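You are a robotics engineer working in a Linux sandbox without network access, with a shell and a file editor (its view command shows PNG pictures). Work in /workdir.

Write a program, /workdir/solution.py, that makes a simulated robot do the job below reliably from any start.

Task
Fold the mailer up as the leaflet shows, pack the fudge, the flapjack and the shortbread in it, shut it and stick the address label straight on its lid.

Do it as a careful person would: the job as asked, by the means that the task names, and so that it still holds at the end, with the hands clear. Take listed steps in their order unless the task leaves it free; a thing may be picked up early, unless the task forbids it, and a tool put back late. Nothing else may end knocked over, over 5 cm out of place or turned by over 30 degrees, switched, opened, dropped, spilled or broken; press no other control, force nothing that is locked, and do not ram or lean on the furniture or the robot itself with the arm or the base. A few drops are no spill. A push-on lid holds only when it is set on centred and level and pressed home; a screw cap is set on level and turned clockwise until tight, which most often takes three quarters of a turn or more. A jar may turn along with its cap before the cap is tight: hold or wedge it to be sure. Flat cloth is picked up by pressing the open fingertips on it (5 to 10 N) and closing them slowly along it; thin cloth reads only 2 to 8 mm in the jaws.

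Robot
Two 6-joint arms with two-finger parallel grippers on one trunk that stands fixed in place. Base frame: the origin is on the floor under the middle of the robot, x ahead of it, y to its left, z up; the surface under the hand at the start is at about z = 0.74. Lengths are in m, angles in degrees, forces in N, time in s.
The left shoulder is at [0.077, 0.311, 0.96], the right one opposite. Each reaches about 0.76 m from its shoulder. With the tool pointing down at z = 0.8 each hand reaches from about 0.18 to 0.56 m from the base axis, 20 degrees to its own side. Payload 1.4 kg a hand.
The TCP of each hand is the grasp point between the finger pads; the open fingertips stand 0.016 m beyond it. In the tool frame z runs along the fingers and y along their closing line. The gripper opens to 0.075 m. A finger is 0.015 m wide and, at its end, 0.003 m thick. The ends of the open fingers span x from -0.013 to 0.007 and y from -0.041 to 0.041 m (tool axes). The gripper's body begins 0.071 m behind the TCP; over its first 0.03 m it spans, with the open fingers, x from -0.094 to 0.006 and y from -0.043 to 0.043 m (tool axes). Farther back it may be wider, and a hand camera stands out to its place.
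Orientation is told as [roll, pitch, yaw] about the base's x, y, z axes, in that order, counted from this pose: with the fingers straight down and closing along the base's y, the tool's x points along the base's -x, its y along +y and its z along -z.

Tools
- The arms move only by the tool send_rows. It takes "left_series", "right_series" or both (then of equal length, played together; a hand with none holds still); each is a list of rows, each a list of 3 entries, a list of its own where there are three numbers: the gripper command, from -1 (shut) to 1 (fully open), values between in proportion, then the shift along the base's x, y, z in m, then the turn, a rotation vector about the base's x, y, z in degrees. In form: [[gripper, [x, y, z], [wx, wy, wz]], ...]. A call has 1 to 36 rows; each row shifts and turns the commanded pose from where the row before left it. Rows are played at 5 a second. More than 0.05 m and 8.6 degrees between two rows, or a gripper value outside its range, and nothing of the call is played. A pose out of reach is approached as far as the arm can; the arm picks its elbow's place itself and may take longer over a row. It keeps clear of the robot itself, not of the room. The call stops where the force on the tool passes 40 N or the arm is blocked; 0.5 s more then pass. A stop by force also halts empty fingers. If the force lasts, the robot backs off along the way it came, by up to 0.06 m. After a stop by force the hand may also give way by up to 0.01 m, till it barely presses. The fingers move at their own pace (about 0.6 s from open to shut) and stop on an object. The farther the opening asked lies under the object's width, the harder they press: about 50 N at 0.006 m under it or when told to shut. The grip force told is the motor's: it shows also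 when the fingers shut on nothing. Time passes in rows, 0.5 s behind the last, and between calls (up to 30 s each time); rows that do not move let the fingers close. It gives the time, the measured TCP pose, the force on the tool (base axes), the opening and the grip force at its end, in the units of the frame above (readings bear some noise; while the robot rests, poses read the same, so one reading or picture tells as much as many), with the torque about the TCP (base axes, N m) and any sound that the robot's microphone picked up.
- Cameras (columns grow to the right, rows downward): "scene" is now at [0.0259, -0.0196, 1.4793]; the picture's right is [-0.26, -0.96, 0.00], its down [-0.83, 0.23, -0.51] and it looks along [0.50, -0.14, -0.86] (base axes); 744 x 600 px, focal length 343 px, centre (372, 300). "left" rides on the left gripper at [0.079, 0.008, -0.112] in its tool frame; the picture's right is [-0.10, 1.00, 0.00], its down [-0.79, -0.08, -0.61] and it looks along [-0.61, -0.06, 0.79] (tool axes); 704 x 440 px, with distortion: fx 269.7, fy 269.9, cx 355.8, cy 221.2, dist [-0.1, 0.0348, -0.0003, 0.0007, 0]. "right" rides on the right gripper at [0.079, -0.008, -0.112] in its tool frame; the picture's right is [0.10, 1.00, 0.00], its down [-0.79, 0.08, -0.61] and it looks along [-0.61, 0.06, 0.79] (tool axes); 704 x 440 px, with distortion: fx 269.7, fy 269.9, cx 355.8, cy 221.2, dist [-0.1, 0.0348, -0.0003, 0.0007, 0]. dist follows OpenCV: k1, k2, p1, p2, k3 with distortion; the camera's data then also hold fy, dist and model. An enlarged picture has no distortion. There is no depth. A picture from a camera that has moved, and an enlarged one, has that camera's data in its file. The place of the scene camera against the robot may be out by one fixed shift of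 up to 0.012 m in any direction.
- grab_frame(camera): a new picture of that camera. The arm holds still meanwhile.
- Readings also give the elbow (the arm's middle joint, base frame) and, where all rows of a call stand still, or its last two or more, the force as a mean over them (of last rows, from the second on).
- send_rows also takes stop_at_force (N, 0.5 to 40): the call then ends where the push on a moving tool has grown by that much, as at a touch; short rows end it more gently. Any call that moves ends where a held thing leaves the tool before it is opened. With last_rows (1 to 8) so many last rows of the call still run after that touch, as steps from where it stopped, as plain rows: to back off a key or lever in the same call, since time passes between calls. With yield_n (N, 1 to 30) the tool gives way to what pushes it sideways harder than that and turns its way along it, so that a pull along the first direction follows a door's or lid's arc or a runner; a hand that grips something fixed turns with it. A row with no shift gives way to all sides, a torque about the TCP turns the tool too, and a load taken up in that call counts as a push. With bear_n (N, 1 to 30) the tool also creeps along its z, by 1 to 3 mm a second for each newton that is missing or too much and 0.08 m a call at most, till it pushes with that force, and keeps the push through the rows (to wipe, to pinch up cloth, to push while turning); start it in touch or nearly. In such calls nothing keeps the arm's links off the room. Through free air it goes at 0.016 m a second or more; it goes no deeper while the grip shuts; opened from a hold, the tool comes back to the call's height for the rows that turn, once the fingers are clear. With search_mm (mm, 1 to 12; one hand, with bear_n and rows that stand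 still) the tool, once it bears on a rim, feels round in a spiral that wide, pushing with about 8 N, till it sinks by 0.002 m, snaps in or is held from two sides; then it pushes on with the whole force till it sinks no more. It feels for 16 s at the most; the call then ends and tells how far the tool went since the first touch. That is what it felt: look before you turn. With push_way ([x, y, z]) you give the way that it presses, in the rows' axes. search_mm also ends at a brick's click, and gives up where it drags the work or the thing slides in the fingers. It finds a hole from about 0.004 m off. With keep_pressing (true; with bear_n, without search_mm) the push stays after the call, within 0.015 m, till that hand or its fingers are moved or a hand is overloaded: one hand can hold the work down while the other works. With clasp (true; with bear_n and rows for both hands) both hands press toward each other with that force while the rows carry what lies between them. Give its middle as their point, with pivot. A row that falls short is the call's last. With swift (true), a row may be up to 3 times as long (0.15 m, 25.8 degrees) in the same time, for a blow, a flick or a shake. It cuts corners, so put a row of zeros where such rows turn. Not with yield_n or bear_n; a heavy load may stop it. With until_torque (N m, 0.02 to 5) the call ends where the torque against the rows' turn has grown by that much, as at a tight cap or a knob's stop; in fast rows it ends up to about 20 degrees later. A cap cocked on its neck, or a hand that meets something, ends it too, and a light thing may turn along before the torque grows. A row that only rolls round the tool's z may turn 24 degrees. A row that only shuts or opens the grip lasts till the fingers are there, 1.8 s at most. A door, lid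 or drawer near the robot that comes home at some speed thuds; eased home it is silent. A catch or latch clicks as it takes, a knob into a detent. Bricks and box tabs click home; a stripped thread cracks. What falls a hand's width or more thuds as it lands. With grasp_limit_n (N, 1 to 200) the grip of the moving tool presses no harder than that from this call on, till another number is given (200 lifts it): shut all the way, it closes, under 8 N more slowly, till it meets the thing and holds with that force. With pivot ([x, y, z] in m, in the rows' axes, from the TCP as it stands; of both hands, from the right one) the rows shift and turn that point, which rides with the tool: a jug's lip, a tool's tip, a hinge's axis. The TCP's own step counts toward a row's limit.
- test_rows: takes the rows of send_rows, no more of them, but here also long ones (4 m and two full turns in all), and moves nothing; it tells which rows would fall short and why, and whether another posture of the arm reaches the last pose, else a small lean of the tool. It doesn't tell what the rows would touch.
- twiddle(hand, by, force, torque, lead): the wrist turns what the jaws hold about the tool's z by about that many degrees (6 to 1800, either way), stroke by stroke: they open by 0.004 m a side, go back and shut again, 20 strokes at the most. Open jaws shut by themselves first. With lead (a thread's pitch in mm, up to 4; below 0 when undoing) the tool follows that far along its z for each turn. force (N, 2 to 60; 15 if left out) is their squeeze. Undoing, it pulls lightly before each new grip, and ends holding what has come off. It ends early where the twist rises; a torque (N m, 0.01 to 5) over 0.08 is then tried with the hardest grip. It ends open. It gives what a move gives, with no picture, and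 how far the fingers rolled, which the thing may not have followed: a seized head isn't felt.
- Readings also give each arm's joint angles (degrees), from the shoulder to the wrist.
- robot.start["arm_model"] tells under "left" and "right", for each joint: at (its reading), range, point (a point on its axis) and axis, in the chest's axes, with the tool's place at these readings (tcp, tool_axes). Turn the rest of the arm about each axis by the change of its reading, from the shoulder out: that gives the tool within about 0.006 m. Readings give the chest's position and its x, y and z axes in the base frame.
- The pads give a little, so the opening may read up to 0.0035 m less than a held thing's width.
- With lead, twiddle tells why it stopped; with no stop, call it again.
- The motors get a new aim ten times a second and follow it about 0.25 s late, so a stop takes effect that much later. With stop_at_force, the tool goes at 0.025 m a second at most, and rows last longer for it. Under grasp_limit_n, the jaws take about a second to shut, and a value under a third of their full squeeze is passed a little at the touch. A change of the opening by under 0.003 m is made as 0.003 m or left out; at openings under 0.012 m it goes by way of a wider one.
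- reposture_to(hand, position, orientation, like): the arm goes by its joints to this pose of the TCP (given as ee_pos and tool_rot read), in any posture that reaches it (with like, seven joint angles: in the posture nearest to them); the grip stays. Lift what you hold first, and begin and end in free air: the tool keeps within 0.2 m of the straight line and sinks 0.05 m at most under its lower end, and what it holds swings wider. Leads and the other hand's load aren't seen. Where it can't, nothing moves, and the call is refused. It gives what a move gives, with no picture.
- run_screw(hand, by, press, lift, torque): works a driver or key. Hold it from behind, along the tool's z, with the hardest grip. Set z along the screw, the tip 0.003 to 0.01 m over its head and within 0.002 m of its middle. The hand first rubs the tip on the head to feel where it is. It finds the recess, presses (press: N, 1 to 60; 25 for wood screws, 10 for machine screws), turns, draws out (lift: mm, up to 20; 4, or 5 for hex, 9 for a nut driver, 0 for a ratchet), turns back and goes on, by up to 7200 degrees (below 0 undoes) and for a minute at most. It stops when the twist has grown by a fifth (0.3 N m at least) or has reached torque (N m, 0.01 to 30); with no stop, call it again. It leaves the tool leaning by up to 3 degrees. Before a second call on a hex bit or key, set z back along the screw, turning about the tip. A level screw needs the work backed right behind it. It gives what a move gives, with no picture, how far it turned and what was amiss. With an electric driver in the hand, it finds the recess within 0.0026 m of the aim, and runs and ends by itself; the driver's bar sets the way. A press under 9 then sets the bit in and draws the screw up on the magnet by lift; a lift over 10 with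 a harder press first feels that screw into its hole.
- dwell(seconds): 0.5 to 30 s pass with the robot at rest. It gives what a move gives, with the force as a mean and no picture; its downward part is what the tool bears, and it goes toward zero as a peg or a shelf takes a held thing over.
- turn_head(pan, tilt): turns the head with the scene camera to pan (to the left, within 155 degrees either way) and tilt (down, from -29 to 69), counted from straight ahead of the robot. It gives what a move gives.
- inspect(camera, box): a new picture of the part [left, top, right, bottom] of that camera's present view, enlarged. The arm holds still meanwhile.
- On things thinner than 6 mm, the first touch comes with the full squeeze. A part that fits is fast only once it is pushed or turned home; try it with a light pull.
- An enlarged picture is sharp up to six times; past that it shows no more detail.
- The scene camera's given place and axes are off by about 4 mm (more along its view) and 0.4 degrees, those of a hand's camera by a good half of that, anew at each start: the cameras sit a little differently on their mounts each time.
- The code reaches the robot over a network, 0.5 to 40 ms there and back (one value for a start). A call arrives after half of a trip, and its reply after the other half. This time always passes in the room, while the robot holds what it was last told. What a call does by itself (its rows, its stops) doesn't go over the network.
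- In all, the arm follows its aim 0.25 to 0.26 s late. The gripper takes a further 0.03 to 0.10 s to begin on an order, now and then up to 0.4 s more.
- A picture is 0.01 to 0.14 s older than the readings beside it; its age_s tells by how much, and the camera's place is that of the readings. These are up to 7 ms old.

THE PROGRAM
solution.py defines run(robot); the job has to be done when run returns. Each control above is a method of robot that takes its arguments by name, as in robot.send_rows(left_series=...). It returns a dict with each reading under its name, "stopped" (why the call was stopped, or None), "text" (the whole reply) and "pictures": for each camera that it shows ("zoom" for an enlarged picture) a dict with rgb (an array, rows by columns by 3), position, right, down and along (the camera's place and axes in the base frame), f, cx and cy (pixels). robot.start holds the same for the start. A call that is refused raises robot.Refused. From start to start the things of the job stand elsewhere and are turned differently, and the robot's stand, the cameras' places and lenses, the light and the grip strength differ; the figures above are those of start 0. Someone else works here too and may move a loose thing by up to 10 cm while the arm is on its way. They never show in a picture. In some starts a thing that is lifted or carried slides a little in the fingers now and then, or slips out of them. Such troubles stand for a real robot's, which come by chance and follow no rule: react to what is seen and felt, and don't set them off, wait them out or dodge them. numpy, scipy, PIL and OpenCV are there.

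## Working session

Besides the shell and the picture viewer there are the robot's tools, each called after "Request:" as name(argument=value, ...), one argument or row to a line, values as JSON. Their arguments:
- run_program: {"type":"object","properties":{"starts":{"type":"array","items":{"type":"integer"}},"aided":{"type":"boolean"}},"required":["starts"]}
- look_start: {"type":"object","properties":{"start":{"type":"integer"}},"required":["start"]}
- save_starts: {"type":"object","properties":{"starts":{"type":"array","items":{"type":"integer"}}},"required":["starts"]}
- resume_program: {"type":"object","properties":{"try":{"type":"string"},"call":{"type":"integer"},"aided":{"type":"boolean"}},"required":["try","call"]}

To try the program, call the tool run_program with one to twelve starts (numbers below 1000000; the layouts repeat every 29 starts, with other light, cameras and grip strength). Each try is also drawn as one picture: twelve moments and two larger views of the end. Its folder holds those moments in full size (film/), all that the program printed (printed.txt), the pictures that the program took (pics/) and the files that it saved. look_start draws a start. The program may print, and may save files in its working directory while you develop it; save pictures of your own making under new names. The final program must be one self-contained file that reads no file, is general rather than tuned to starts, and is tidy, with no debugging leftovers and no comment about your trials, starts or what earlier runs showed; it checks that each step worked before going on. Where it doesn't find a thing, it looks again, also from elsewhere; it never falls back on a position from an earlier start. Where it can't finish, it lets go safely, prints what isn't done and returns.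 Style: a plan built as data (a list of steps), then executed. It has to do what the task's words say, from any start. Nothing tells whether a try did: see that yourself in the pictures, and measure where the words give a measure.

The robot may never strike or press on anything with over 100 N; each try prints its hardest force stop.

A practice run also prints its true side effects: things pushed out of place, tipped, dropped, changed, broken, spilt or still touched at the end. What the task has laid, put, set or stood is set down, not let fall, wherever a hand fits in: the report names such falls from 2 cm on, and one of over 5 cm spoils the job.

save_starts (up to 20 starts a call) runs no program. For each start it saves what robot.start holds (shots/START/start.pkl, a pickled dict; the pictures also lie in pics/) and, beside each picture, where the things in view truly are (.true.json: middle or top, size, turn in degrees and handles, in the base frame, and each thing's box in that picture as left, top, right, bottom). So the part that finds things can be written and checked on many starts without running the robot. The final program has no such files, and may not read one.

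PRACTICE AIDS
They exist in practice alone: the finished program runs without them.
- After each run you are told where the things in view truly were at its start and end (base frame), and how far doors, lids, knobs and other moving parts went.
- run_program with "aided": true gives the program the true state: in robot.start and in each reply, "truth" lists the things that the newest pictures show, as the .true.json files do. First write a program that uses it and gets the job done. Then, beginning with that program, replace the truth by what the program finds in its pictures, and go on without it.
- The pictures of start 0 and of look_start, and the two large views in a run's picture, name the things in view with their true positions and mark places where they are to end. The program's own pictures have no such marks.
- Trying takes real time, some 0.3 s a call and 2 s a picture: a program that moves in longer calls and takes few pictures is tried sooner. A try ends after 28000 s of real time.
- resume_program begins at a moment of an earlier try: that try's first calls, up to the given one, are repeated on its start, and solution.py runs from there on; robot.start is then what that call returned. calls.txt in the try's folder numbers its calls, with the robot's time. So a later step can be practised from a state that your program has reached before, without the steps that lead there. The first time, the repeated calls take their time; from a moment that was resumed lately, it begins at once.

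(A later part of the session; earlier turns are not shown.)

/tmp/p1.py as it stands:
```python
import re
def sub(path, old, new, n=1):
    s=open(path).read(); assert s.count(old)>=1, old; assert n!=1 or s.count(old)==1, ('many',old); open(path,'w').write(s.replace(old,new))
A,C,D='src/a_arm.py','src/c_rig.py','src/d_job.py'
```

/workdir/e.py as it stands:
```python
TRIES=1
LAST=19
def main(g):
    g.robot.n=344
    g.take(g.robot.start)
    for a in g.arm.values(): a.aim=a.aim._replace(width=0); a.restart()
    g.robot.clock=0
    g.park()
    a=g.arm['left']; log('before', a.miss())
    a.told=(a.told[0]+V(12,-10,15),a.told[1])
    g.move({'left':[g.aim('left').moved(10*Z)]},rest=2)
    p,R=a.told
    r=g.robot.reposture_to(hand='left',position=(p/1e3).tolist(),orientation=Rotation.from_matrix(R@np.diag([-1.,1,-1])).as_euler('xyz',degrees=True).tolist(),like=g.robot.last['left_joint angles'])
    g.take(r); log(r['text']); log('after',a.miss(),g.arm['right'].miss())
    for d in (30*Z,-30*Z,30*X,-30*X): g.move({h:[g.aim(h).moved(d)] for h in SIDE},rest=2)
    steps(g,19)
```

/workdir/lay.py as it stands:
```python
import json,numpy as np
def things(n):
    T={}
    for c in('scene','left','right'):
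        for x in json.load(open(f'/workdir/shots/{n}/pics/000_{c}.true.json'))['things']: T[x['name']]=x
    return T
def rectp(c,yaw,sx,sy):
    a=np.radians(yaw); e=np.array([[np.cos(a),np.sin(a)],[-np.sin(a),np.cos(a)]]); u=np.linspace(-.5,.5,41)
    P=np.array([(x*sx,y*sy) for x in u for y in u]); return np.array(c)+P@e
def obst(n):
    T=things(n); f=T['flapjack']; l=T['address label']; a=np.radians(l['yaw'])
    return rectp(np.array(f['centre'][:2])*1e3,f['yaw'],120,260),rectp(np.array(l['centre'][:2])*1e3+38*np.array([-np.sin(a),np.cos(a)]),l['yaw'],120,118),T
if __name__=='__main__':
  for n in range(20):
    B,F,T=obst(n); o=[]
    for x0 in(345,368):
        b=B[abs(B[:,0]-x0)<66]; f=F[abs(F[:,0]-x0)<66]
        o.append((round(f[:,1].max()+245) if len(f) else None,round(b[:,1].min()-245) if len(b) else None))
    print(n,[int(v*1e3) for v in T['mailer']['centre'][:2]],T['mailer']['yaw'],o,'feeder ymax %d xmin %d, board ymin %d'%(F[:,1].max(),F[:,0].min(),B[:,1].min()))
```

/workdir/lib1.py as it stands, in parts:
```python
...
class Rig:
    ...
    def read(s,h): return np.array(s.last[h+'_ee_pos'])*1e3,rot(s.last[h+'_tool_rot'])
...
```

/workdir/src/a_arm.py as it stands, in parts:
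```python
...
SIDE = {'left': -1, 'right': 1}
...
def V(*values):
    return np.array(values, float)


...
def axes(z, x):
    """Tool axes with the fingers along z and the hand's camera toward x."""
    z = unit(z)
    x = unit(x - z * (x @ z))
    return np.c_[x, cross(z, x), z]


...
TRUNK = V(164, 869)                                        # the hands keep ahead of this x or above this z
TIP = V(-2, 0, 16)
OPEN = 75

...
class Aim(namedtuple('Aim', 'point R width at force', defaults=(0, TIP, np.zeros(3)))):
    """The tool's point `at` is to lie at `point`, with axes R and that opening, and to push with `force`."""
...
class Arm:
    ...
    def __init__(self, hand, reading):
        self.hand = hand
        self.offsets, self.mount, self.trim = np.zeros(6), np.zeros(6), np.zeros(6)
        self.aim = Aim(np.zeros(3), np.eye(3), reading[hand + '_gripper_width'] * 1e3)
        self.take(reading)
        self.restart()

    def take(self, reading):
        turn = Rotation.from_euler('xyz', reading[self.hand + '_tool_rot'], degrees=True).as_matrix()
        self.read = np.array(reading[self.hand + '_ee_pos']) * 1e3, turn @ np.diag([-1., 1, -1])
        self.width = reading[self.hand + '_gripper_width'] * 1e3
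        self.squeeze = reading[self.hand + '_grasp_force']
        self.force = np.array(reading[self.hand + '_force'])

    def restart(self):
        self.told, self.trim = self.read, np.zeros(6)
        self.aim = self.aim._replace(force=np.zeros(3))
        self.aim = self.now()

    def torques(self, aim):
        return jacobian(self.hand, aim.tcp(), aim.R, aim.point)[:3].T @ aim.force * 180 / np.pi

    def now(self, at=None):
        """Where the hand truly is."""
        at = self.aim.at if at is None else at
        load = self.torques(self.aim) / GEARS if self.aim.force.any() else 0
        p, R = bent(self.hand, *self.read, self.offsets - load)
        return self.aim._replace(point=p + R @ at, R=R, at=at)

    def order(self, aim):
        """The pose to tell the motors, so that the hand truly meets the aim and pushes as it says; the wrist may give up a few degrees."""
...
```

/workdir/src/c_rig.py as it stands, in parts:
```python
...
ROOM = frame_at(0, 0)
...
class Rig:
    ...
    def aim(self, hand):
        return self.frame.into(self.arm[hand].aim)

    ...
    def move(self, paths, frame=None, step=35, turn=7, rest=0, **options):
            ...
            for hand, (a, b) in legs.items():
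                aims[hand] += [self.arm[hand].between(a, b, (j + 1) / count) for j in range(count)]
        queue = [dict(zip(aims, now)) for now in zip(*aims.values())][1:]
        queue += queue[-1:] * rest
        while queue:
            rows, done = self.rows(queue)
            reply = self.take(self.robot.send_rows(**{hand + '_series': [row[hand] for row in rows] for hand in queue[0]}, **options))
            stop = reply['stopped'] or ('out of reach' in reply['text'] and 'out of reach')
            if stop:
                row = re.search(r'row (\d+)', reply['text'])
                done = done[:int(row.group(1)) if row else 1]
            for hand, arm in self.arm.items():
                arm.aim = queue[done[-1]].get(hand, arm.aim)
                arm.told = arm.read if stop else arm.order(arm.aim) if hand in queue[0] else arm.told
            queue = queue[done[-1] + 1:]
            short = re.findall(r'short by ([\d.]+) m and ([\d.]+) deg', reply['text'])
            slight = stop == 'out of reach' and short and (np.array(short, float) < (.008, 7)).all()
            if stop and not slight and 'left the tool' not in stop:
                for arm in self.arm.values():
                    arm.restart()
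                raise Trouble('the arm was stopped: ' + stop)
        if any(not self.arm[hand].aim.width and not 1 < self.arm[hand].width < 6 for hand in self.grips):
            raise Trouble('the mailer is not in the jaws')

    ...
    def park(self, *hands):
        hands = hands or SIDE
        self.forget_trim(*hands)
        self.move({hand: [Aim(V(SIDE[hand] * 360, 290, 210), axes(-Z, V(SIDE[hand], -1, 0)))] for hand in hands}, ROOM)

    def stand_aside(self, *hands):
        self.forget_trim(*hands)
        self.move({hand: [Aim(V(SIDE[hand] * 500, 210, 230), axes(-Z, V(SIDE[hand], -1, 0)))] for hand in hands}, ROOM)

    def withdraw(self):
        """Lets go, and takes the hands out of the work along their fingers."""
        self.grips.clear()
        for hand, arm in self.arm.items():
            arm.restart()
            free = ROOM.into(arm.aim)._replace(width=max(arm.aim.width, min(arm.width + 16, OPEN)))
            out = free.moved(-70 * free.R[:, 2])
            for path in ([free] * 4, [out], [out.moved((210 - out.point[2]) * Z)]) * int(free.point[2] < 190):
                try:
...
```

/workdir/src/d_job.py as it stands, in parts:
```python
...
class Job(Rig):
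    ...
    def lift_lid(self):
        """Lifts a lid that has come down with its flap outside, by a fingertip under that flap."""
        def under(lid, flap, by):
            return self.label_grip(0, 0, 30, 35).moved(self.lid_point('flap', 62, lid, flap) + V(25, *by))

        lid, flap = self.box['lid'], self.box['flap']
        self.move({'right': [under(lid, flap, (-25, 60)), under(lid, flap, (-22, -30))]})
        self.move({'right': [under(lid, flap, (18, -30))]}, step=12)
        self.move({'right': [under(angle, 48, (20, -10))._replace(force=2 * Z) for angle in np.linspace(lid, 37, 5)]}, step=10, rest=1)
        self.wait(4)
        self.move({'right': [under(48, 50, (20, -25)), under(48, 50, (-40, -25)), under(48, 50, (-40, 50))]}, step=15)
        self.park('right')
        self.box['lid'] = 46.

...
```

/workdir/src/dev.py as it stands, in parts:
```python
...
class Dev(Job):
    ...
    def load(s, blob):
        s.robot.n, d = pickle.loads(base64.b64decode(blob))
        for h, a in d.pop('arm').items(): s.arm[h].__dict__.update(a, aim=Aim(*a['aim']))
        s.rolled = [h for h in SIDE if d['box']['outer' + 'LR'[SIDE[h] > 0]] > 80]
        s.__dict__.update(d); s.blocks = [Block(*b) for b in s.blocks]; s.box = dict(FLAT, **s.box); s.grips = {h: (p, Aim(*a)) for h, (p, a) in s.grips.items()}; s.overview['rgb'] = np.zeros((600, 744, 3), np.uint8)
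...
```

```bash
cd /workdir && sed -E 's/(top|inner|wing|fear|bear|outer)[LR]=[0-9]+ ?//g; s/LAB\([^)]*\)\[[^]]*\] ?//; s/(fud|fla|sho)\([^)]*\) ?//g; s/(front|back)[=~][0-9]+//g' runs/086_start4/log.txt | grep -v -E '^(chest|right_|left_[fg])|settle|zoom' | cut -c1-200 | head -70
```

```text
before [ 0.9 -0.5  0.1 -0.1 -0.1 -0.1]
346 594s main:1797 l [-11.1 -12.9 -15.1][-0.6  0.2  0.4] F[1 1 1] w0.0/44 M(447 -26 0|-88 t0) flap=58 
clock: 594.4
left_ee_pos: [0.2923, 0.3594, 0.9755]
left_tool_rot: [1.0, -1.0, -44.7]
left_joint angles: [-6.3, -2.8, 0.0, 108.3, 73.2, 89.9, -50.9]
left_elbow: [0.0669, 0.301, 1.224]
head pan, tilt: [0.1, 60.0]
after [ 0.1 -0.6 -0.1 -0.2  0.1 -0.2] [ 0.8  0.3 -0.2  0.1 -0.2 -0.3]
348 596s main:1801 l [ 0.2  0.1 -0.9][0.1 0.2 0.2] F[-1 -3 -1] w0.0/44 r [ 0.2 -0.9 -1.5][-0.4 -0.1  0.2] F[ 0  0 -2] w0.0/44 M(447 -26 0|-88 t0) flap=58 
349 597s main:1801 l [0.  0.  0.8][0.  0.2 0.3] F[0 0 1] w0.0/44 r [-0.5 -0.4  1.7][-0.2 -0.1  0.3] F[1 1 1] w0.0/45 M(447 -26 0|-88 t0) flap=58 
350 598s main:1801 l [ 0.1  0.4 -0.7][-0.1 -0.2 -0.3] F[-1  1  0] w0.0/44 r [-0.3 -2.9  0.4][-0.4 -0.1 -0.1] F[-1  0 -1] w0.0/44 M(447 -26 0|-88 t0) flap=58
351 599s main:1801 l [ 0.9  0.3 -0.4][-0.   0.1 -0.1] F[0 0 1] w0.0/45 r [ 1.6 -1.6 -0.1][-0.4 -0.   0.1] F[1 1 1] w0.0/45 M(447 -26 0|-88 t0) flap=58 
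   fit (442.8 -24.3|-87.9)   lid=71 flap=52 q0.65 flap~4.8
   fit (442.8 -24.3|-87.9)   lid=71 flap=54 q0.65 flap~4.5
   fit (440.8 -23.9|-87.7)   lid=36 flap=74 q0.50 flap~4.0
   fit (440.8 -23.7|-87.7)   lid=36 flap=56 q0.47 flap~6.1
353 602s pin_mailer:1452 l [-0.4 -0.4  4.7][ 0.3 -0.4 -0.2] F[-3 -8  2] w0.0/44 M(447 -26 0|-88 t0) lid=69 flap=58   
355 605s pin_mailer:1454 l [-2.2  1.   0.1][-0.1  0.4  0.1] F[-2  0 16] w0.0/45 M(447 -26 0|-88 t0) lid=69 flap=58   
356 610s lift_lid:1469 r [ 0.5 -1.2  0.2][-7.  -3.9  0.3] F[ 0 -4 -6] w0.0/45 M(447 -26 0|-88 t0) flap=58  lid=69  
357 611s lift_lid:1470 r [ 1.2 -2.4  1.5][-4.  -1.3 -0. ] F[-1 -2  7] w0.0/45 M(447 -26 0|-88 t0) flap=58  lid=69 
358 615s lift_lid:1471 r [-1.2 -1.3  4.4][-0.2  1.   0.4] F[-1  0 -5] w0.0/44 M(447 -26 0|-88 t0) flap=47 lid=31   
359 wait 4 M(447 -26 0|-88 t0) flap=47 lid=31   
360 622s lift_lid:1473 r [ 1.7 -2.  -1.2][-0.2 -0.1  0.3] F[-2  3 -4] w0.0/44 M(447 -26 0|-88 t0) lid=31 flap=54   
   fit (445.9 -24.7|-88.1)   lid=58 flap=51 q0.55 flap~5.7
   fit (445.7 -24.7|-88.0)   lid=58 flap=60 q0.55 flap~5.7
   fit (445.6 -24.7|-88.0)   lid=58 flap=69 q0.55 flap~4.5
   fit (445.4 -24.3|-87.9)   lid=33 flap=54 q0.78 
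363 630s tuck_flap:1501 r [ 1.2 -1.3  0.2][ 0.  -0.7 -0.5] F[-2  4  3] w60.5/0 M(447 -26 0|-88 t0) flap=54 lid=32   
365 632s tuck_flap:1503 r [ 0.6 -0.1  0.8][-0.1 -0.2 -0.1] F[ 1  0 -1] w60.5/0 M(447 -26 0|-88 t0) flap=54 lid=32   
366 634s tuck_flap:1505 r [ 1.7 -1.6 -5.1][-0.7 -0.5  0.4] F[-1  3  1] w60.5/1 M(447 -26 0|-88 t0) flap=69 lid=42  
367 636s tuck_flap:1505 r [ 2.5 -1.4 -4.6][-0.6 -0.6  0.3] F[-1  2  1] w59.7/0 M(447 -26 0|-88 t0) flap=82 lid=52  
368 638s tuck_flap:1505 r [ 3.6 -0.2 -1.5][-0.8 -0.6 -0. ] F[ 0 -2  2] w59.7/1 M(447 -26 0|-88 t0) flap=94 lid=53  
369 639s tuck_flap:1505 r [ 3.8 -2.1 -1.1][-0.5 -0.7 -0.1] F[ 0 -2  2] w59.8/1 M(447 -26 0|-88 t0) flap=102 lid=54  
   bracketed 50 105 ff [-0.   3.3 -2.8]
370 640s tuck_flap:1516 r [ 3.8 -1.9 -1.4][-0.3 -1.   0.2] F[ 1 -5  1] w59.8/1 M(447 -26 0|-88 t0) flap=108 lid=54  
   bracketed 49 109 ff [ 0.   4.3 -2.8]
371 641s tuck_flap:1516 r [ 3.5 -1.  -5.5][-0.8 -0.8  0.1] F[-2  1  1] w59.7/1 M(447 -26 0|-88 t0) flap=109 lid=61  
   bracketed 57 112 ff [ 0.   3.2 -3.5]
372 642s tuck_flap:1516 r [ 3.2 -1.4 -4.7][-0.8 -0.5  0.2] F[-6  6  1] w59.7/1 M(447 -26 0|-88 t0) flap=108 lid=66  
   bracketed 62 111 ff [-0.   2.4 -3.5]
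373 643s tuck_flap:1516 r [ 3.  -1.2 -5.4][-0.9 -0.4  0.2] F[-1  0  2] w59.8/2 M(447 -26 0|-88 t0) flap=107 lid=71  
   bracketed 68 111 ff [ 0.   1.9 -3.5]
374 644s tuck_flap:1520 r [ 1.1  0.6 -3.8][ 0.6 -0.5  0.2] F[0 0 2] w67.9/1 M(447 -26 0|-88 t0) flap=102 lid=71  
375 646s tuck_flap:1520 r [ 1.7  3.5 -1.5][ 1.2 -0.4 -0.1] F[ 0 -3  3] w74.8/1 M(447 -26 0|-88 t0) flap=101 lid=72  
376 647s tuck_flap:1520 r [ 1.8  0.9 -8.2][ 0.5 -0.7 -0.1] F[ 0 -1  4] w74.8/0 M(447 -26 0|-88 t0) lid=85 flap=94  
377 648s unpin_mailer:1461 l [-0.1 -0.4 -7.4][-0.7  0.6  0.3] F[ 1 -7 -3] w0.0/44 M(447 -26 0|-88 t0) lid=85 flap=94   
378 650s tuck_flap:1522 r [ 1.9  1.9 -2.5][ 0.8 -0.6  0. ] F[ 1 -2  9] w74.8/0 M(447 -26 0|-88 t0) lid=91 flap=88   
379 wait 10 M(447 -26 0|-88 t0) lid=91 flap=88   
380 662s tuck_flap:1525 r [ 0.1 -0.6 -4.6][-0.1 -0.4  0.3] F[ 2 -6 -3] w74.7/0 M(447 -26 0|-88 t0) lid=91  flap=88 
   fit (444.6 -24.7|-88.0)   lid=97 flap=88 q0.79 flap~4.0
   fit (444.4 -24.9|-88.0)   lid=94 flap=90 q0.79 flap~4.0
   fit (443.0 -24.1|-87.7)   lid=69 flap=55 q0.61 flap~3.6
   fit (444.4 -24.2|-87.8)   lid=54 flap=60 q0.62 flap~3.6
   fit (445.3 -24.3|-87.6)   lid=38 flap=67 q0.66 flap~3.6
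   fit (445.2 -24.3|-87.6)   lid=38 flap=52 q0.65 flap~3.3
== saved 19 at call 382 665s M(447 -26 0|-88 t0) 
```

```bash
cd /workdir && cat > /tmp/e3.py <<'E'
exec(open('/tmp/p1.py').read())
sub(D,"np.linspace(lid, 37, 5)]","np.linspace(lid, 42, 5)]")
sub(D,"under(48, 50, (20, -25)), under(48, 50, (-40, -25)), under(48, 50, (-40, 50))]","under(52, 50, (20, -25)), under(52, 50, (-40, -25)), under(52, 50, (-40, 50))]")
sub(A,'''        self.force = np.array(reading[self.hand + '_force'])

    def restart(self):
        self.told, self.trim = self.read, np.zeros(6)
        self.aim = self.aim._replace(force=np.zeros(3))
        self.aim = self.now()
''','''        self.force = np.array(reading[self.hand + '_force'])
        self.joints = list(reading[self.hand + '_joint angles'])

    def rebase(self):
        """After a stop the motors are told about what they read."""
        self.told, self.adrift = self.read, True

    def relax(self):
        self.aim, self.trim = self.now()._replace(force=np.zeros(3)), np.zeros(6)
''')
sub(A,'''        self.take(reading)
        self.restart()
''','''        self.take(reading)
        self.rebase()
        self.relax()
''')
sub(A,'''        self.read = np.array(reading[self.hand + '_ee_pos']) * 1e3, turn @ np.diag([-1., 1, -1])''','''        self.read = np.array(reading[self.hand + '_ee_pos']) * 1e3, turn @ UPRIGHT''')
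sub(A,"TIP = V(-2, 0, 16)\n","UPRIGHT = np.diag([-1., 1, -1])                            # the tool's axes where its readings are zero\nTIP = V(-2, 0, 16)\n")
sub(C,'''                arm.told = arm.read if stop else arm.order(arm.aim) if hand in queue[0] else arm.told
''','''                if stop:
                    arm.rebase()
                elif hand in queue[0]:
                    arm.told = arm.order(arm.aim)
''')
sub(C,'''                    arm.restart()
                raise''','''                    arm.relax()
                raise''')
sub(C,'''            arm.restart()
            free =''','''            arm.relax()
            free =''')
sub(C,'''axes(-Z, V(SIDE[hand], -1, 0)))] for hand in hands}, ROOM)

    def stand_aside''','''axes(-Z, V(SIDE[hand], -1, 0)))] for hand in hands}, ROOM)
        for hand in hands:
            if self.arm[hand].adrift:
                self.anchor(hand)

    def anchor(self, hand):
        """Tells the motors their pose outright, which clears what stops have added to the shifts."""
        arm, (p, R) = self.arm[hand], self.arm[hand].told
        turn = Rotation.from_matrix(R @ UPRIGHT).as_euler('xyz', degrees=True)
        with suppress(self.robot.Refused):
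            self.take(self.robot.reposture_to(hand=hand, position=(p / 1e3).tolist(), orientation=turn.tolist(), like=arm.joints))
            arm.adrift = False

    def stand_aside''')
sub('src/dev.py',"s.arm[h].__dict__.update(a, aim=Aim(*a['aim']))","s.arm[h].__dict__.update(a, aim=Aim(*a['aim']))")
E
python3 /tmp/e3.py; grep -n restart src/*.py mock.py; sed -n 8,34p mock.py | cut -c1-220; echo "TRIES=3" > e.py
```

```text
class Mock:
    class Refused(Exception): pass
    def __init__(s):
        s.start=pickle.load(open('/workdir/shots/0/start.pkl','rb')); s.st=dict(s.start); s.st['clock']=0; s.st['left_grasp_force']=s.st['right_grasp_force']=50; s.w={'left':75,'right':75}; s.seen={}; s.k9=0
        s.P={h:Arm(h,s.st).read for h in SIDE}
    def send_rows(s,left_series=None,right_series=None,**k):
        W={h:x for h,x in(('left',left_series),('right',right_series)) if x}; w=s.seen.setdefault(s.tag,{})
        def low(k,v,lim):
            if v<lim: w[k]=min(w.get(k,1e9),round(v))
        n=len(next(iter(W.values()))); s.st['clock']+=.5+.2*n
        for i in range(n):
            for h,rows in W.items():
                g,d,r=rows[i]; p,R=s.P[h]; p=p+np.array(d)*1e3; R=Rw(r)@R; s.P[h]=p,R; s.w[h]=wd=(g+1)*37.5
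                j,m,_,_=arm_shape(h,p,R); low(h[0]+' reach',m,13); low(h[0]+' plate',plate(h,p,R,wd),2); low(h[0]+' table',table(h,p,R,wd),-25-40*s.tag.startswith('tip_f'))
                for q in range(6): low(h[0]+' j%d'%(q+1),min(j[q]-JOINT_RANGE[q,0],JOINT_RANGE[q,1]-j[q]),-.2)
                S=spheres(h,p,R,wd)-740*Z
                for nm,(mid,way,size) in s.obst.items():
                    if nm!='feeder' and s.tag.split(':')[0] in('pick','draw_near','pack','settle'): continue
                    if nm=='feeder' and s.tag.split(':')[0] in('peel_label','settle'): continue
                    d=np.c_[abs((S-mid)@np.c_[way,cross(Z,way)])-size[:2]/2,S[:,2]-size[2]]
                    low(h[0]+' '+nm,(np.linalg.norm(np.maximum(d,0),axis=1)+np.minimum(d.max(1),0)-SP[:,4]).min(),2)
            low('gap',gap((*s.P['left'],s.w['left']),(*s.P['right'],s.w['right'])),14)
        fn=s.tag.split(':')[0]
        for h in W: s.st[h+'_gripper_width']=max(s.w[h],48 if fn in('pick','pack') or fn=='settle' and s.st[h+'_gripper_width']==.048 else 64 if fn=='tip_front' and s.w[h]<50 else 9 if fn=='latch' and h not in globals()[
        s.k9+=k.get('grasp_limit_n')==13; s.st['text']=''; s.st['heard']='click, click' if fn=='latch' and k.get('grasp_limit_n')==13 else None; return dict(s.st)
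    def dwell(s,**k): return dict(s.st)
    turn_head=dwell
```

```bash
cd /workdir && sed -i 's/^    turn_head=dwell/    turn_head=reposture_to=dwell/' mock.py && ./mk && python3 mock.py 0 7 | cut -c1-200
```

```text
0 508s ('left', 40, 25) 15; grip('right', 70, 10, 25); 02 y-72; 04 y-72; 05 y-72; 08 y0; 11 y-32
7 515s ('left', 70, 25) -1; DRAG; ('right', 40, 15) 8; grip('right', 70, 10, 25); 02 y-144; 04 y-144; 05 y-144; 08 y-12; 11 y-60
     set_back:1139 l sweets=-11 l board=0
```

Request:
run_program(
  starts=[7,9,10,11,12],
  aided=true,
)

```text
start 7: the program ran to its end; ended at 678 s after 397 calls; force stops 0; side effects: none; picture: runs/087_start7/film.png
truly, at the start (base frame, m): mailer middle [0.361, -0.134, 0.741], turned -96.0 degrees; fudge middle [0.312, 0.199, 0.756], turned -107.0 degrees; mailer inside top [0.365, -0.134, 0.743], turned -96.0 degrees; flapjack middle [0.396, 0.178, 0.756], turned -104.0 degrees; shortbread middle [0.481, 0.157, 0.756], turned -101.0 degrees; address label middle [0.389, -0.547, 0.815], turned -72.0 degrees; mailer left front ear middle [0.28, -0.002, 0.741], turned to -0.0 degrees (shut 90.0, open 0.0); mailer right outer wall middle [0.347, -0.266, 0.741], turned to 0.0 degrees (shut 90.0, open 0.0); mailer front wall middle [0.266, -0.124, 0.741], turned to 0.0 degrees (shut 90.0, open 0.0); mailer right front ear middle [0.254, -0.246, 0.741], turned to -0.0 degrees (shut 90.0, open 0.0); mailer left wall top middle [0.379, 0.036, 0.741], turned to 0.0 degrees (shut 90.0, open 0.0); mailer right wall top middle [0.343, -0.304, 0.741], turned to 0.0 degrees (shut 90.0, open 0.0); mailer left outer wall middle [0.375, -0.002, 0.741], turned to 0.0 degrees (shut 90.0, open 0.0);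 mailer left inner wall middle [0.383, 0.073, 0.741], turned to 0.0 degrees (shut 90.0, open 0.0); mailer back wall middle [0.457, -0.144, 0.741], turned to -0.0 degrees (shut 90.0, open 0.0); mailer right back ear middle [0.442, -0.266, 0.741], turned to 0.0 degrees (shut 90.0, open 0.0)
truly, at the end (base frame, m): mailer middle [0.428, -0.033, 0.741], turned -90.0 degrees; fudge middle [0.434, -0.09, 0.751], turned -1.0 degrees; mailer inside top [0.432, -0.033, 0.743], turned -90.0 degrees; shortbread middle [0.435, -0.035, 0.751], turned -1.0 degrees; address label middle [0.429, -0.056, 0.81], turned -90.0 degrees; orange t-shirt middle [0.32, 0.411, 0.751], its own corners (two of the hem, then the upper outer ends) [[0.44, 0.435, 0.753], [0.438, 0.37, 0.749], [0.352, 0.341, 0.749], [0.353, 0.484, 0.751]], the middle of its top edge [0.446, 0.414, 0.748], 27% lying open; label feeder middle [0.425, -0.536, 0.777], turned -72.0 degrees; home bakes board middle [0.396, 0.178, 0.744], turned -104.0 degrees; mailer right wall top middle [0.428, -0.128, 0.811], turned to 81.5 degrees (shut 90.0, open 0.0); mailer right front ear middle [0.393, -0.128, 0.775], turned to 89.5 degrees (shut 90.0, open 0.0); mailer right outer wall middle [0.428, -0.131, 0.776], turned to 89.7 degrees (shut 90.0, open 0.0); mailer right inner wall middle [0.428, -0.124, 0.778], turned to 97.8 degrees (shut 90.0, open 0.0); mailer right lid wing middle [0.429, -0.12, 0.782], turned to 89.1 degrees (shut 90.0, open 0.0); mailer left wall top middle [0.429, 0.062, 0.811], turned to 80.7 degrees (shut 90.0, open 0.0); mailer left front ear middle [0.395, 0.062, 0.775], turned to 89.6 degrees (shut 90.0, open 0.0); mailer left outer wall middle [0.429, 0.066, 0.776], turned to 89.7 degrees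 (shut 90.0, open 0.0)
truly, parts that move: mailer left front ear turns from 90 (shut) to 0 (open) degrees: -0 at the start, -0 to 138.3 on the way, 89.6 at the end; mailer right outer wall turns from 90 (shut) to 0 (open) degrees: 0 at the start, -1.7 to 90.3 on the way, 89.7 at the end; mailer front wall turns from 90 (shut) to 0 (open) degrees: 0 at the start, -37.2 to 98.1 on the way, 89.2 at the end; mailer right front ear turns from 90 (shut) to 0 (open) degrees: -0 at the start, -0.1 to 141.2 on the way, 89.5 at the end; mailer left wall top turns from 90 (shut) to 0 (open) degrees: 0 at the start, 0 to 96.5 on the way, 80.7 at the end; mailer right wall top turns from 90 (shut) to 0 (open) degrees: 0 at the start, -0.1 to 99.5 on the way, 81.5 at the end; mailer left outer wall turns from 90 (shut) to 0 (open) degrees: 0 at the start, -1.3 to 90.3 on the way, 89.7 at the end; mailer left inner wall turns from 90 (shut) to 0 (open) degrees: 0 at the start, 0 to 110.3 on the way, 98.7 at the end
The label lies 0.5 degrees off straight.

start 9: the program ran to its end; ended at 640 s after 386 calls; force stops 0; side effects: none; picture: runs/087_start9/film.png
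truly, at the start (base frame, m): mailer middle [0.391, -0.034, 0.741], turned -115.0 degrees; fudge middle [0.369, 0.288, 0.756], turned -83.0 degrees; mailer inside top [0.395, -0.036, 0.743], turned -115.0 degrees; flapjack middle [0.455, 0.303, 0.756], turned -80.0 degrees; shortbread middle [0.54, 0.319, 0.756], turned -77.0 degrees; address label middle [0.441, -0.409, 0.815], turned -96.0 degrees; mailer left front ear middle [0.358, 0.117, 0.741], turned to -0.0 degrees (shut 90.0, open 0.0); home bakes board middle [0.455, 0.303, 0.744], turned -80.0 degrees; mailer left inner wall middle [0.48, 0.154, 0.741], turned to 0.0 degrees (shut 90.0, open 0.0); mailer right front ear middle [0.253, -0.104, 0.741], turned to -0.0 degrees (shut 90.0, open 0.0); mailer left wall top middle [0.464, 0.12, 0.741], turned to 0.0 degrees (shut 90.0, open 0.0); mailer left outer wall middle [0.448, 0.086, 0.741], turned to 0.0 degrees (shut 90.0, open 0.0); mailer front wall middle [0.305, 0.007, 0.741], turned to 0.0 degrees (shut 90.0, open 0.0); mailer right outer wall middle [0.334, -0.154, 0.741], turned to 0.0 degrees (shut 90.0, open 0.0); mailer right wall top middle [0.318, -0.189, 0.741], turned to 0.0 degrees (shut 90.0, open 0.0); mailer right inner wall middle [0.302, -0.222, 0.741], turned to 0.0 degrees (shut 90.0, open 0.0)
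truly, at the end (base frame, m): mailer middle [0.44, -0.02, 0.741], turned -90.0 degrees; shortbread middle [0.441, -0.02, 0.751], turned 0.0 degrees; address label middle [0.443, -0.039, 0.81], turned -91.0 degrees; label feeder middle [0.479, -0.413, 0.777], turned -96.0 degrees; orange t-shirt middle [0.371, 0.511, 0.751], its own corners (two of the hem, then the upper outer ends) [[0.49, 0.535, 0.753], [0.488, 0.47, 0.749], [0.402, 0.441, 0.749], [0.403, 0.584, 0.751]], the middle of its top edge [0.496, 0.514, 0.748], 27% lying open; home bakes board middle [0.455, 0.303, 0.744], turned -80.0 degrees; mailer right wall top middle [0.441, -0.115, 0.811], turned to 81.9 degrees (shut 90.0, open 0.0); mailer right front ear middle [0.407, -0.115, 0.775], turned to 89.6 degrees (shut 90.0, open 0.0); mailer right outer wall middle [0.441, -0.118, 0.776], turned to 89.7 degrees (shut 90.0, open 0.0); mailer right inner wall middle [0.441, -0.112, 0.777], turned to 97.9 degrees (shut 90.0, open 0.0); mailer right lid wing middle [0.442, -0.108, 0.782], turned to 88.6 degrees (shut 90.0, open 0.0); mailer left wall top middle [0.44, 0.075, 0.811], turned to 86.0 degrees (shut 90.0, open 0.0); mailer left front ear middle [0.405, 0.075, 0.775], turned to 89.5 degrees (shut 90.0, open 0.0); mailer left outer wall middle [0.44, 0.079, 0.776], turned to 89.6 degrees (shut 90.0, open 0.0); mailer left inner wall middle [0.44, 0.071, 0.777], turned to 93.4 degrees (shut 90.0, open 0.0); mailer left lid wing middle [0.44, 0.067, 0.782], turned to 89.1 degrees (shut 90.0, open 0.0)
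truly, parts that move: mailer left front ear turns from 90 (shut) to 0 (open) degrees: -0 at the start, -0 to 139.3 on the way, 89.5 at the end; mailer left inner wall turns from 90 (shut) to 0 (open) degrees: 0 at the start, 0 to 110.7 on the way, 93.4 at the end; mailer right front ear turns from 90 (shut) to 0 (open) degrees: -0 at the start, -0 to 144.1 on the way, 89.6 at the end; mailer left wall top turns from 90 (shut) to 0 (open) degrees: 0 at the start, -0.1 to 89.9 on the way, 86 at the end; mailer left outer wall turns from 90 (shut) to 0 (open) degrees: 0 at the start, -2.1 to 90.3 on the way, 89.6 at the end; mailer front wall turns from 90 (shut) to 0 (open) degrees: 0 at the start, -38.1 to 98 on the way, 89.2 at the end; mailer right outer wall turns from 90 (shut) to 0 (open) degrees: 0 at the start, -2.4 to 90.4 on the way, 89.7 at the end; mailer right wall top turns from 90 (shut) to 0 (open) degrees: 0 at the start, -0.1 to 99.6 on the way, 81.9 at the end
The label lies 1.7 degrees off straight.

start 10: the program ran to its end; ended at 184 s after 142 calls; force stops 2, the hardest at 40 N; side effects: none; picture: runs/087_start10/film.png
truly, at the start (base frame, m): mailer middle [0.353, 0.026, 0.741], turned -94.0 degrees; fudge middle [0.323, 0.333, 0.756], turned -92.0 degrees; mailer inside top [0.357, 0.026, 0.743], turned -94.0 degrees; flapjack middle [0.41, 0.334, 0.756], turned -89.0 degrees; shortbread middle [0.497, 0.336, 0.756], turned -86.0 degrees; address label middle [0.333, -0.325, 0.815], turned -107.0 degrees; mailer front wall middle [0.258, 0.032, 0.741], turned to 0.0 degrees (shut 90.0, open 0.0); mailer right front ear middle [0.25, -0.09, 0.741], turned to -0.0 degrees (shut 90.0, open 0.0); mailer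 right outer wall middle [0.344, -0.107, 0.741], turned to 0.0 degrees (shut 90.0, open 0.0); mailer right wall top middle [0.341, -0.145, 0.741], turned to 0.0 degrees (shut 90.0, open 0.0); mailer left front ear middle [0.267, 0.155, 0.741], turned to -0.0 degrees (shut 90.0, open 0.0); mailer back wall middle [0.449, 0.019, 0.741], turned to -0.0 degrees (shut 90.0, open 0.0); mailer right inner wall middle [0.339, -0.182, 0.741], turned to 0.0 degrees (shut 90.0, open 0.0); mailer right back ear middle [0.439, -0.103, 0.741], turned to 0.0 degrees (shut 90.0, open 0.0); orange t-shirt middle [0.321, 0.561, 0.751], its own corners (two of the hem, then the upper outer ends) [[0.44, 0.585, 0.753], [0.438, 0.52, 0.749], [0.352, 0.491, 0.749], [0.353, 0.634, 0.751]], the middle of its top edge [0.446, 0.564, 0.748], 27% lying open; mailer left outer wall middle [0.362, 0.159, 0.741], turned to 0.0 degrees (shut 90.0, open 0.0)
truly, at the end (base frame, m): mailer middle [0.362, 0.014, 0.742], turned -91.0 degrees; fudge middle [0.323, 0.333, 0.756], turned -92.0 degrees; mailer inside top [0.366, 0.014, 0.743], turned -91.0 degrees; flapjack middle [0.41, 0.334, 0.756], turned -89.0 degrees; shortbread middle [0.497, 0.336, 0.756], turned -86.0 degrees; address label middle [0.333, -0.325, 0.815], turned -107.0 degrees; label feeder middle [0.37, -0.336, 0.777], turned -107.0 degrees; home bakes board middle [0.41, 0.334, 0.744], turned -89.0 degrees; mailer left inner wall middle [0.366, 0.222, 0.742], turned to -0.0 degrees (shut 90.0, open 0.0); mailer right inner wall middle [0.359, -0.194, 0.742], turned to 0.0 degrees (shut 90.0, open 0.0); mailer left wall top middle [0.366, 0.184, 0.742], turned to -0.0 degrees (shut 90.0, open 0.0); orange t-shirt middle [0.321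, 0.561, 0.751], its own corners (two of the hem, then the upper outer ends) [[0.44, 0.585, 0.753], [0.438, 0.52, 0.749], [0.352, 0.491, 0.749], [0.353, 0.634, 0.751]], the middle of its top edge [0.446, 0.564, 0.748], 27% lying open; mailer left front ear middle [0.27, 0.138, 0.742], turned to 0.3 degrees (shut 90.0, open 0.0); mailer right wall top middle [0.359, -0.157, 0.742], turned to -0.0 degrees (shut 90.0, open 0.0); mailer left outer wall middle [0.365, 0.147, 0.742], turned to 0.0 degrees (shut 90.0, open 0.0); mailer right front ear middle [0.265, -0.107, 0.742], turned to 0.2 degrees (shut 90.0, open 0.0)
truly, parts that move: mailer front wall turns from 90 (shut) to 0 (open) degrees: 0 at the start, 0 to 13.7 on the way, 0 at the end; mailer right front ear turns from 90 (shut) to 0 (open) degrees: -0 at the start, -0 to 0.2 on the way, 0.2 at the end; mailer right outer wall turns from 90 (shut) to 0 (open) degrees: 0 at the start, 0 to 0.2 on the way, 0 at the end; mailer right wall top turns from 90 (shut) to 0 (open) degrees: 0 at the start, -0.1 to 0 on the way, -0 at the end; mailer left front ear turns from 90 (shut) to 0 (open) degrees: -0 at the start, -0 to 0.3 on the way, 0.3 at the end; mailer back wall turns from 90 (shut) to 0 (open) degrees: -0 at the start, -0.1 to -0 on the way, -0 at the end; mailer right inner wall turns from 90 (shut) to 0 (open) degrees: 0 at the start, 0 to 0 on the way, 0 at the end; mailer right back ear turns from 90 (shut) to 0 (open) degrees: 0 at the start, 0 to 0.2 on the way, 0.2 at the end
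Trying to raise the front wall: the arm was stopped: stopped in row 4 (left hand): the force on the tool passed its limit at 40 N (the readings are from after the stop); the commanded pose is now the measured one.
Trying to raise the front wall: the arm was stopped: stopped in row 6 (left hand): the force on the tool passed its limit at 40 N (the readings are from after the stop); the commanded pose is now the measured one.
Trying to raise the front wall: the arm was stopped: out of reach.

start 11: the program ran to its end; ended at 153 s after 125 calls; force stops 2, the hardest at 40 N; side effects: none; picture: runs/087_start11/film.png
truly, at the start (base frame, m): mailer middle [0.342, -0.106, 0.741], turned -85.0 degrees; fudge middle [0.335, 0.254, 0.756], turned -86.0 degrees; mailer inside top [0.346, -0.106, 0.743], turned -85.0 degrees; flapjack middle [0.422, 0.264, 0.756], turned -83.0 degrees; shortbread middle [0.508, 0.275, 0.756], turned -80.0 degrees; address label middle [0.362, -0.491, 0.815], turned -59.0 degrees; orange t-shirt middle [0.321, 0.461, 0.751], its own corners (two of the hem, then the upper outer ends) [[0.44, 0.485, 0.753], [0.438, 0.42, 0.749], [0.352, 0.391, 0.749], [0.353, 0.534, 0.751]], the middle of its top edge [0.446, 0.464, 0.748], 27% lying open; mailer front wall middle [0.246, -0.114, 0.741], turned to 0.0 degrees (shut 90.0, open 0.0); mailer right front ear middle [0.257, -0.236, 0.741], turned to -0.0 degrees (shut 90.0, open 0.0); mailer right outer wall middle [0.352, -0.239, 0.741], turned to 0.0 degrees (shut 90.0, open 0.0); mailer right wall top middle [0.355, -0.277, 0.741], turned to 0.0 degrees (shut 90.0, open 0.0); mailer back wall middle [0.438, -0.099, 0.741], turned to -0.0 degrees (shut 90.0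, open 0.0); mailer right back ear middle [0.446, -0.221, 0.741], turned to 0.0 degrees (shut 90.0, open 0.0); mailer right inner wall middle [0.358, -0.314, 0.741], turned to 0.0 degrees (shut 90.0, open 0.0); mailer left front ear middle [0.237, 0.008, 0.741], turned to -0.0 degrees (shut 90.0, open 0.0); mailer left outer wall middle [0.331, 0.026, 0.741], turned to 0.0 degrees (shut 90.0, open 0.0)
truly, at the end (base frame, m): mailer middle [0.362, -0.095, 0.742], turned -88.0 degrees; fudge middle [0.335, 0.254, 0.756], turned -86.0 degrees; mailer inside top [0.366, -0.094, 0.743], turned -88.0 degrees; flapjack middle [0.422, 0.264, 0.756], turned -83.0 degrees; shortbread middle [0.508, 0.275, 0.756], turned -80.0 degrees; address label middle [0.362, -0.491, 0.815], turned -59.0 degrees; orange t-shirt middle [0.321, 0.461, 0.751], its own corners (two of the hem, then the upper outer ends) [[0.44, 0.485, 0.753], [0.438, 0.42, 0.749], [0.352, 0.391, 0.749], [0.353, 0.534, 0.751]], the middle of its top edge [0.446, 0.464, 0.748], 27% lying open; label feeder middle [0.394, -0.471, 0.777], turned -59.0 degrees; mailer right inner wall middle [0.371, -0.303, 0.742], turned to 0.0 degrees (shut 90.0, open 0.0); mailer right wall top middle [0.369, -0.265, 0.742], turned to -0.0 degrees (shut 90.0, open 0.0); mailer right front ear middle [0.272, -0.221, 0.742], turned to 0.2 degrees (shut 90.0, open 0.0); mailer right outer wall middle [0.367, -0.228, 0.742], turned to 0.0 degrees (shut 90.0, open 0.0); home bakes board middle [0.422, 0.264, 0.744], turned -83.0 degrees; mailer right back ear middle [0.462, -0.213, 0.742], turned to 0.0 degrees (shut 90.0, open 0.0); mailer left inner wall middle [0.353, 0.113, 0.742], turned to 0.0 degrees (shut 90.0, open 0.0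); mailer front wall middle [0.266, -0.099, 0.742], turned to 0.3 degrees (shut 90.0, open 0.0)
truly, parts that move: mailer front wall turns from 90 (shut) to 0 (open) degrees: 0 at the start, 0 to 14.6 on the way, 0.3 at the end; mailer right front ear turns from 90 (shut) to 0 (open) degrees: -0 at the start, -0 to 0.2 on the way, 0.2 at the end; mailer right outer wall turns from 90 (shut) to 0 (open) degrees: 0 at the start, 0 to 0.5 on the way, 0 at the end; mailer right wall top turns from 90 (shut) to 0 (open) degrees: 0 at the start, 0 to 0 on the way, -0 at the end; mailer back wall turns from 90 (shut) to 0 (open) degrees: -0 at the start, -0.2 to -0 on the way, -0.1 at the end; mailer right back ear turns from 90 (shut) to 0 (open) degrees: 0 at the start, 0 to 0 on the way, 0 at the end; mailer right inner wall turns from 90 (shut) to 0 (open) degrees: 0 at the start, 0 to 0 on the way, 0 at the end; mailer left front ear turns from 90 (shut) to 0 (open) degrees: -0 at the start, -0 to -0 on the way, 0 at the end
Trying to raise the front wall: the arm was stopped: stopped in row 4 (right hand): the force on the tool passed its limit at 40 N (the readings are from after the stop); the commanded pose is now the measured one.
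Trying to raise the front wall: the arm was stopped: stopped in row 4 (right hand): the force on the tool passed its limit at 40 N (the readings are from after the stop); the commanded pose is now the measured one.
Trying to raise the front wall: the arm was stopped: out of reach.

start 12: the program ran to its end; ended at 407 s after 240 calls; force stops 0; side effects: none; picture: runs/087_start12/film.png
truly, at the start (base frame, m): mailer middle [0.43, -0.02, 0.741], turned -58.0 degrees; fudge middle [0.382, 0.293, 0.756], turned -93.0 degrees; mailer inside top [0.433, -0.017, 0.743], turned -58.0 degrees; flapjack middle [0.469, 0.293, 0.756], turned -90.0 degrees; shortbread middle [0.556, 0.293, 0.756], turned -87.0 degrees; address label middle [0.423, -0.392, 0.815], turned -103.0 degrees; mailer front wall middle [0.348, -0.07, 0.741], turned to 0.0 degrees (shut 90.0, open 0.0); mailer right front ear middle [0.414, -0.174, 0.741], turned to -0.0 degrees (shut 90.0, open 0.0); mailer left front ear middle [0.285, 0.035, 0.741], turned to -0.0 degrees (shut 90.0, open 0.0); mailer right outer wall middle [0.5, -0.133, 0.741], turned to 0.0 degrees (shut 90.0, open 0.0); mailer left outer wall middle [0.36, 0.094, 0.741], turned to 0.0 degrees (shut 90.0, open 0.0); orange t-shirt middle [0.371, 0.511, 0.751], its own corners (two of the hem, then the upper outer ends) [[0.49, 0.535, 0.753], [0.488, 0.47, 0.749], [0.402, 0.441, 0.749], [0.403, 0.584, 0.751]], the middle of its top edge [0.496, 0.514, 0.748], 27% lying open; mailer right wall top middle [0.519, -0.165, 0.741], turned to 0.0 degrees (shut 90.0, open 0.0); mailer left wall top middle [0.34, 0.126, 0.741], turned to 0.0 degrees (shut 90.0, open 0.0); mailer back wall middle [0.511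, 0.031, 0.741], turned to -0.0 degrees (shut 90.0, open 0.0); mailer right inner wall middle [0.539, -0.197, 0.741], turned to 0.0 degrees (shut 90.0, open 0.0)
truly, at the end (base frame, m): mailer middle [0.378, 0.013, 0.741], turned -89.0 degrees; fudge middle [0.412, 0.279, 0.756], turned -94.0 degrees; mailer inside top [0.382, 0.013, 0.743], turned -89.0 degrees; flapjack middle [0.473, 0.291, 0.756], turned -90.0 degrees; shortbread middle [0.556, 0.293, 0.756], turned -87.0 degrees; address label middle [0.423, -0.392, 0.815], turned -103.0 degrees; label feeder middle [0.46, -0.401, 0.777], turned -103.0 degrees; orange t-shirt middle [0.371, 0.511, 0.751], its own corners (two of the hem, then the upper outer ends) [[0.49, 0.535, 0.753], [0.488, 0.47, 0.749], [0.402, 0.441, 0.749], [0.403, 0.584, 0.751]], the middle of its top edge [0.496, 0.514, 0.748], 27% lying open; mailer left lid wing middle [0.44, 0.127, 0.871], turned to 0.9 degrees (shut 90.0, open 0.0); home bakes board middle [0.469, 0.293, 0.744], turned -90.0 degrees; mailer left wall top middle [0.377, 0.109, 0.811], turned to 81.6 degrees (shut 90.0, open 0.0); mailer right lid wing middle [0.443, -0.099, 0.871], turned to 0.2 degrees (shut 90.0, open 0.0); mailer left outer wall middle [0.377, 0.112, 0.776], turned to 89.7 degrees (shut 90.0, open 0.0); mailer left inner wall middle [0.377, 0.105, 0.778], turned to 97.8 degrees (shut 90.0, open 0.0); mailer right wall top middle [0.379, -0.082, 0.811], turned to 80.6 degrees (shut 90.0, open 0.0); mailer right outer wall middle [0.379, -0.085, 0.776], turned to 89.7 degrees (shut 90.0, open 0.0)
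truly, parts that move: mailer front wall turns from 90 (shut) to 0 (open) degrees: 0 at the start, -37.2 to 98.6 on the way, 89.9 at the end; mailer right front ear turns from 90 (shut) to 0 (open) degrees: -0 at the start, -0 to 145.4 on the way, 89.6 at the end; mailer left front ear turns from 90 (shut) to 0 (open) degrees: -0 at the start, -0 to 140.3 on the way, 89.6 at the end; mailer right outer wall turns from 90 (shut) to 0 (open) degrees: 0 at the start, -1.8 to 90.3 on the way, 89.7 at the end; mailer left outer wall turns from 90 (shut) to 0 (open) degrees: 0 at the start, -1.6 to 90.3 on the way, 89.7 at the end; mailer right wall top turns from 90 (shut) to 0 (open) degrees: 0 at the start, -0.1 to 99.3 on the way, 80.6 at the end; mailer left wall top turns from 90 (shut) to 0 (open) degrees: 0 at the start, 0 to 98.6 on the way, 81.6 at the end; mailer back wall turns from 90 (shut) to 0 (open) degrees: -0 at the start, -0.1 to 150.5 on the way, 89.2 at the end
Trying to pack the fudge: the fingers have not got past the fudge.
Trying to pack the fudge: the fingers have not got past the fudge.
Trying to pack the fudge: the fingers have not got past the fudge.
```

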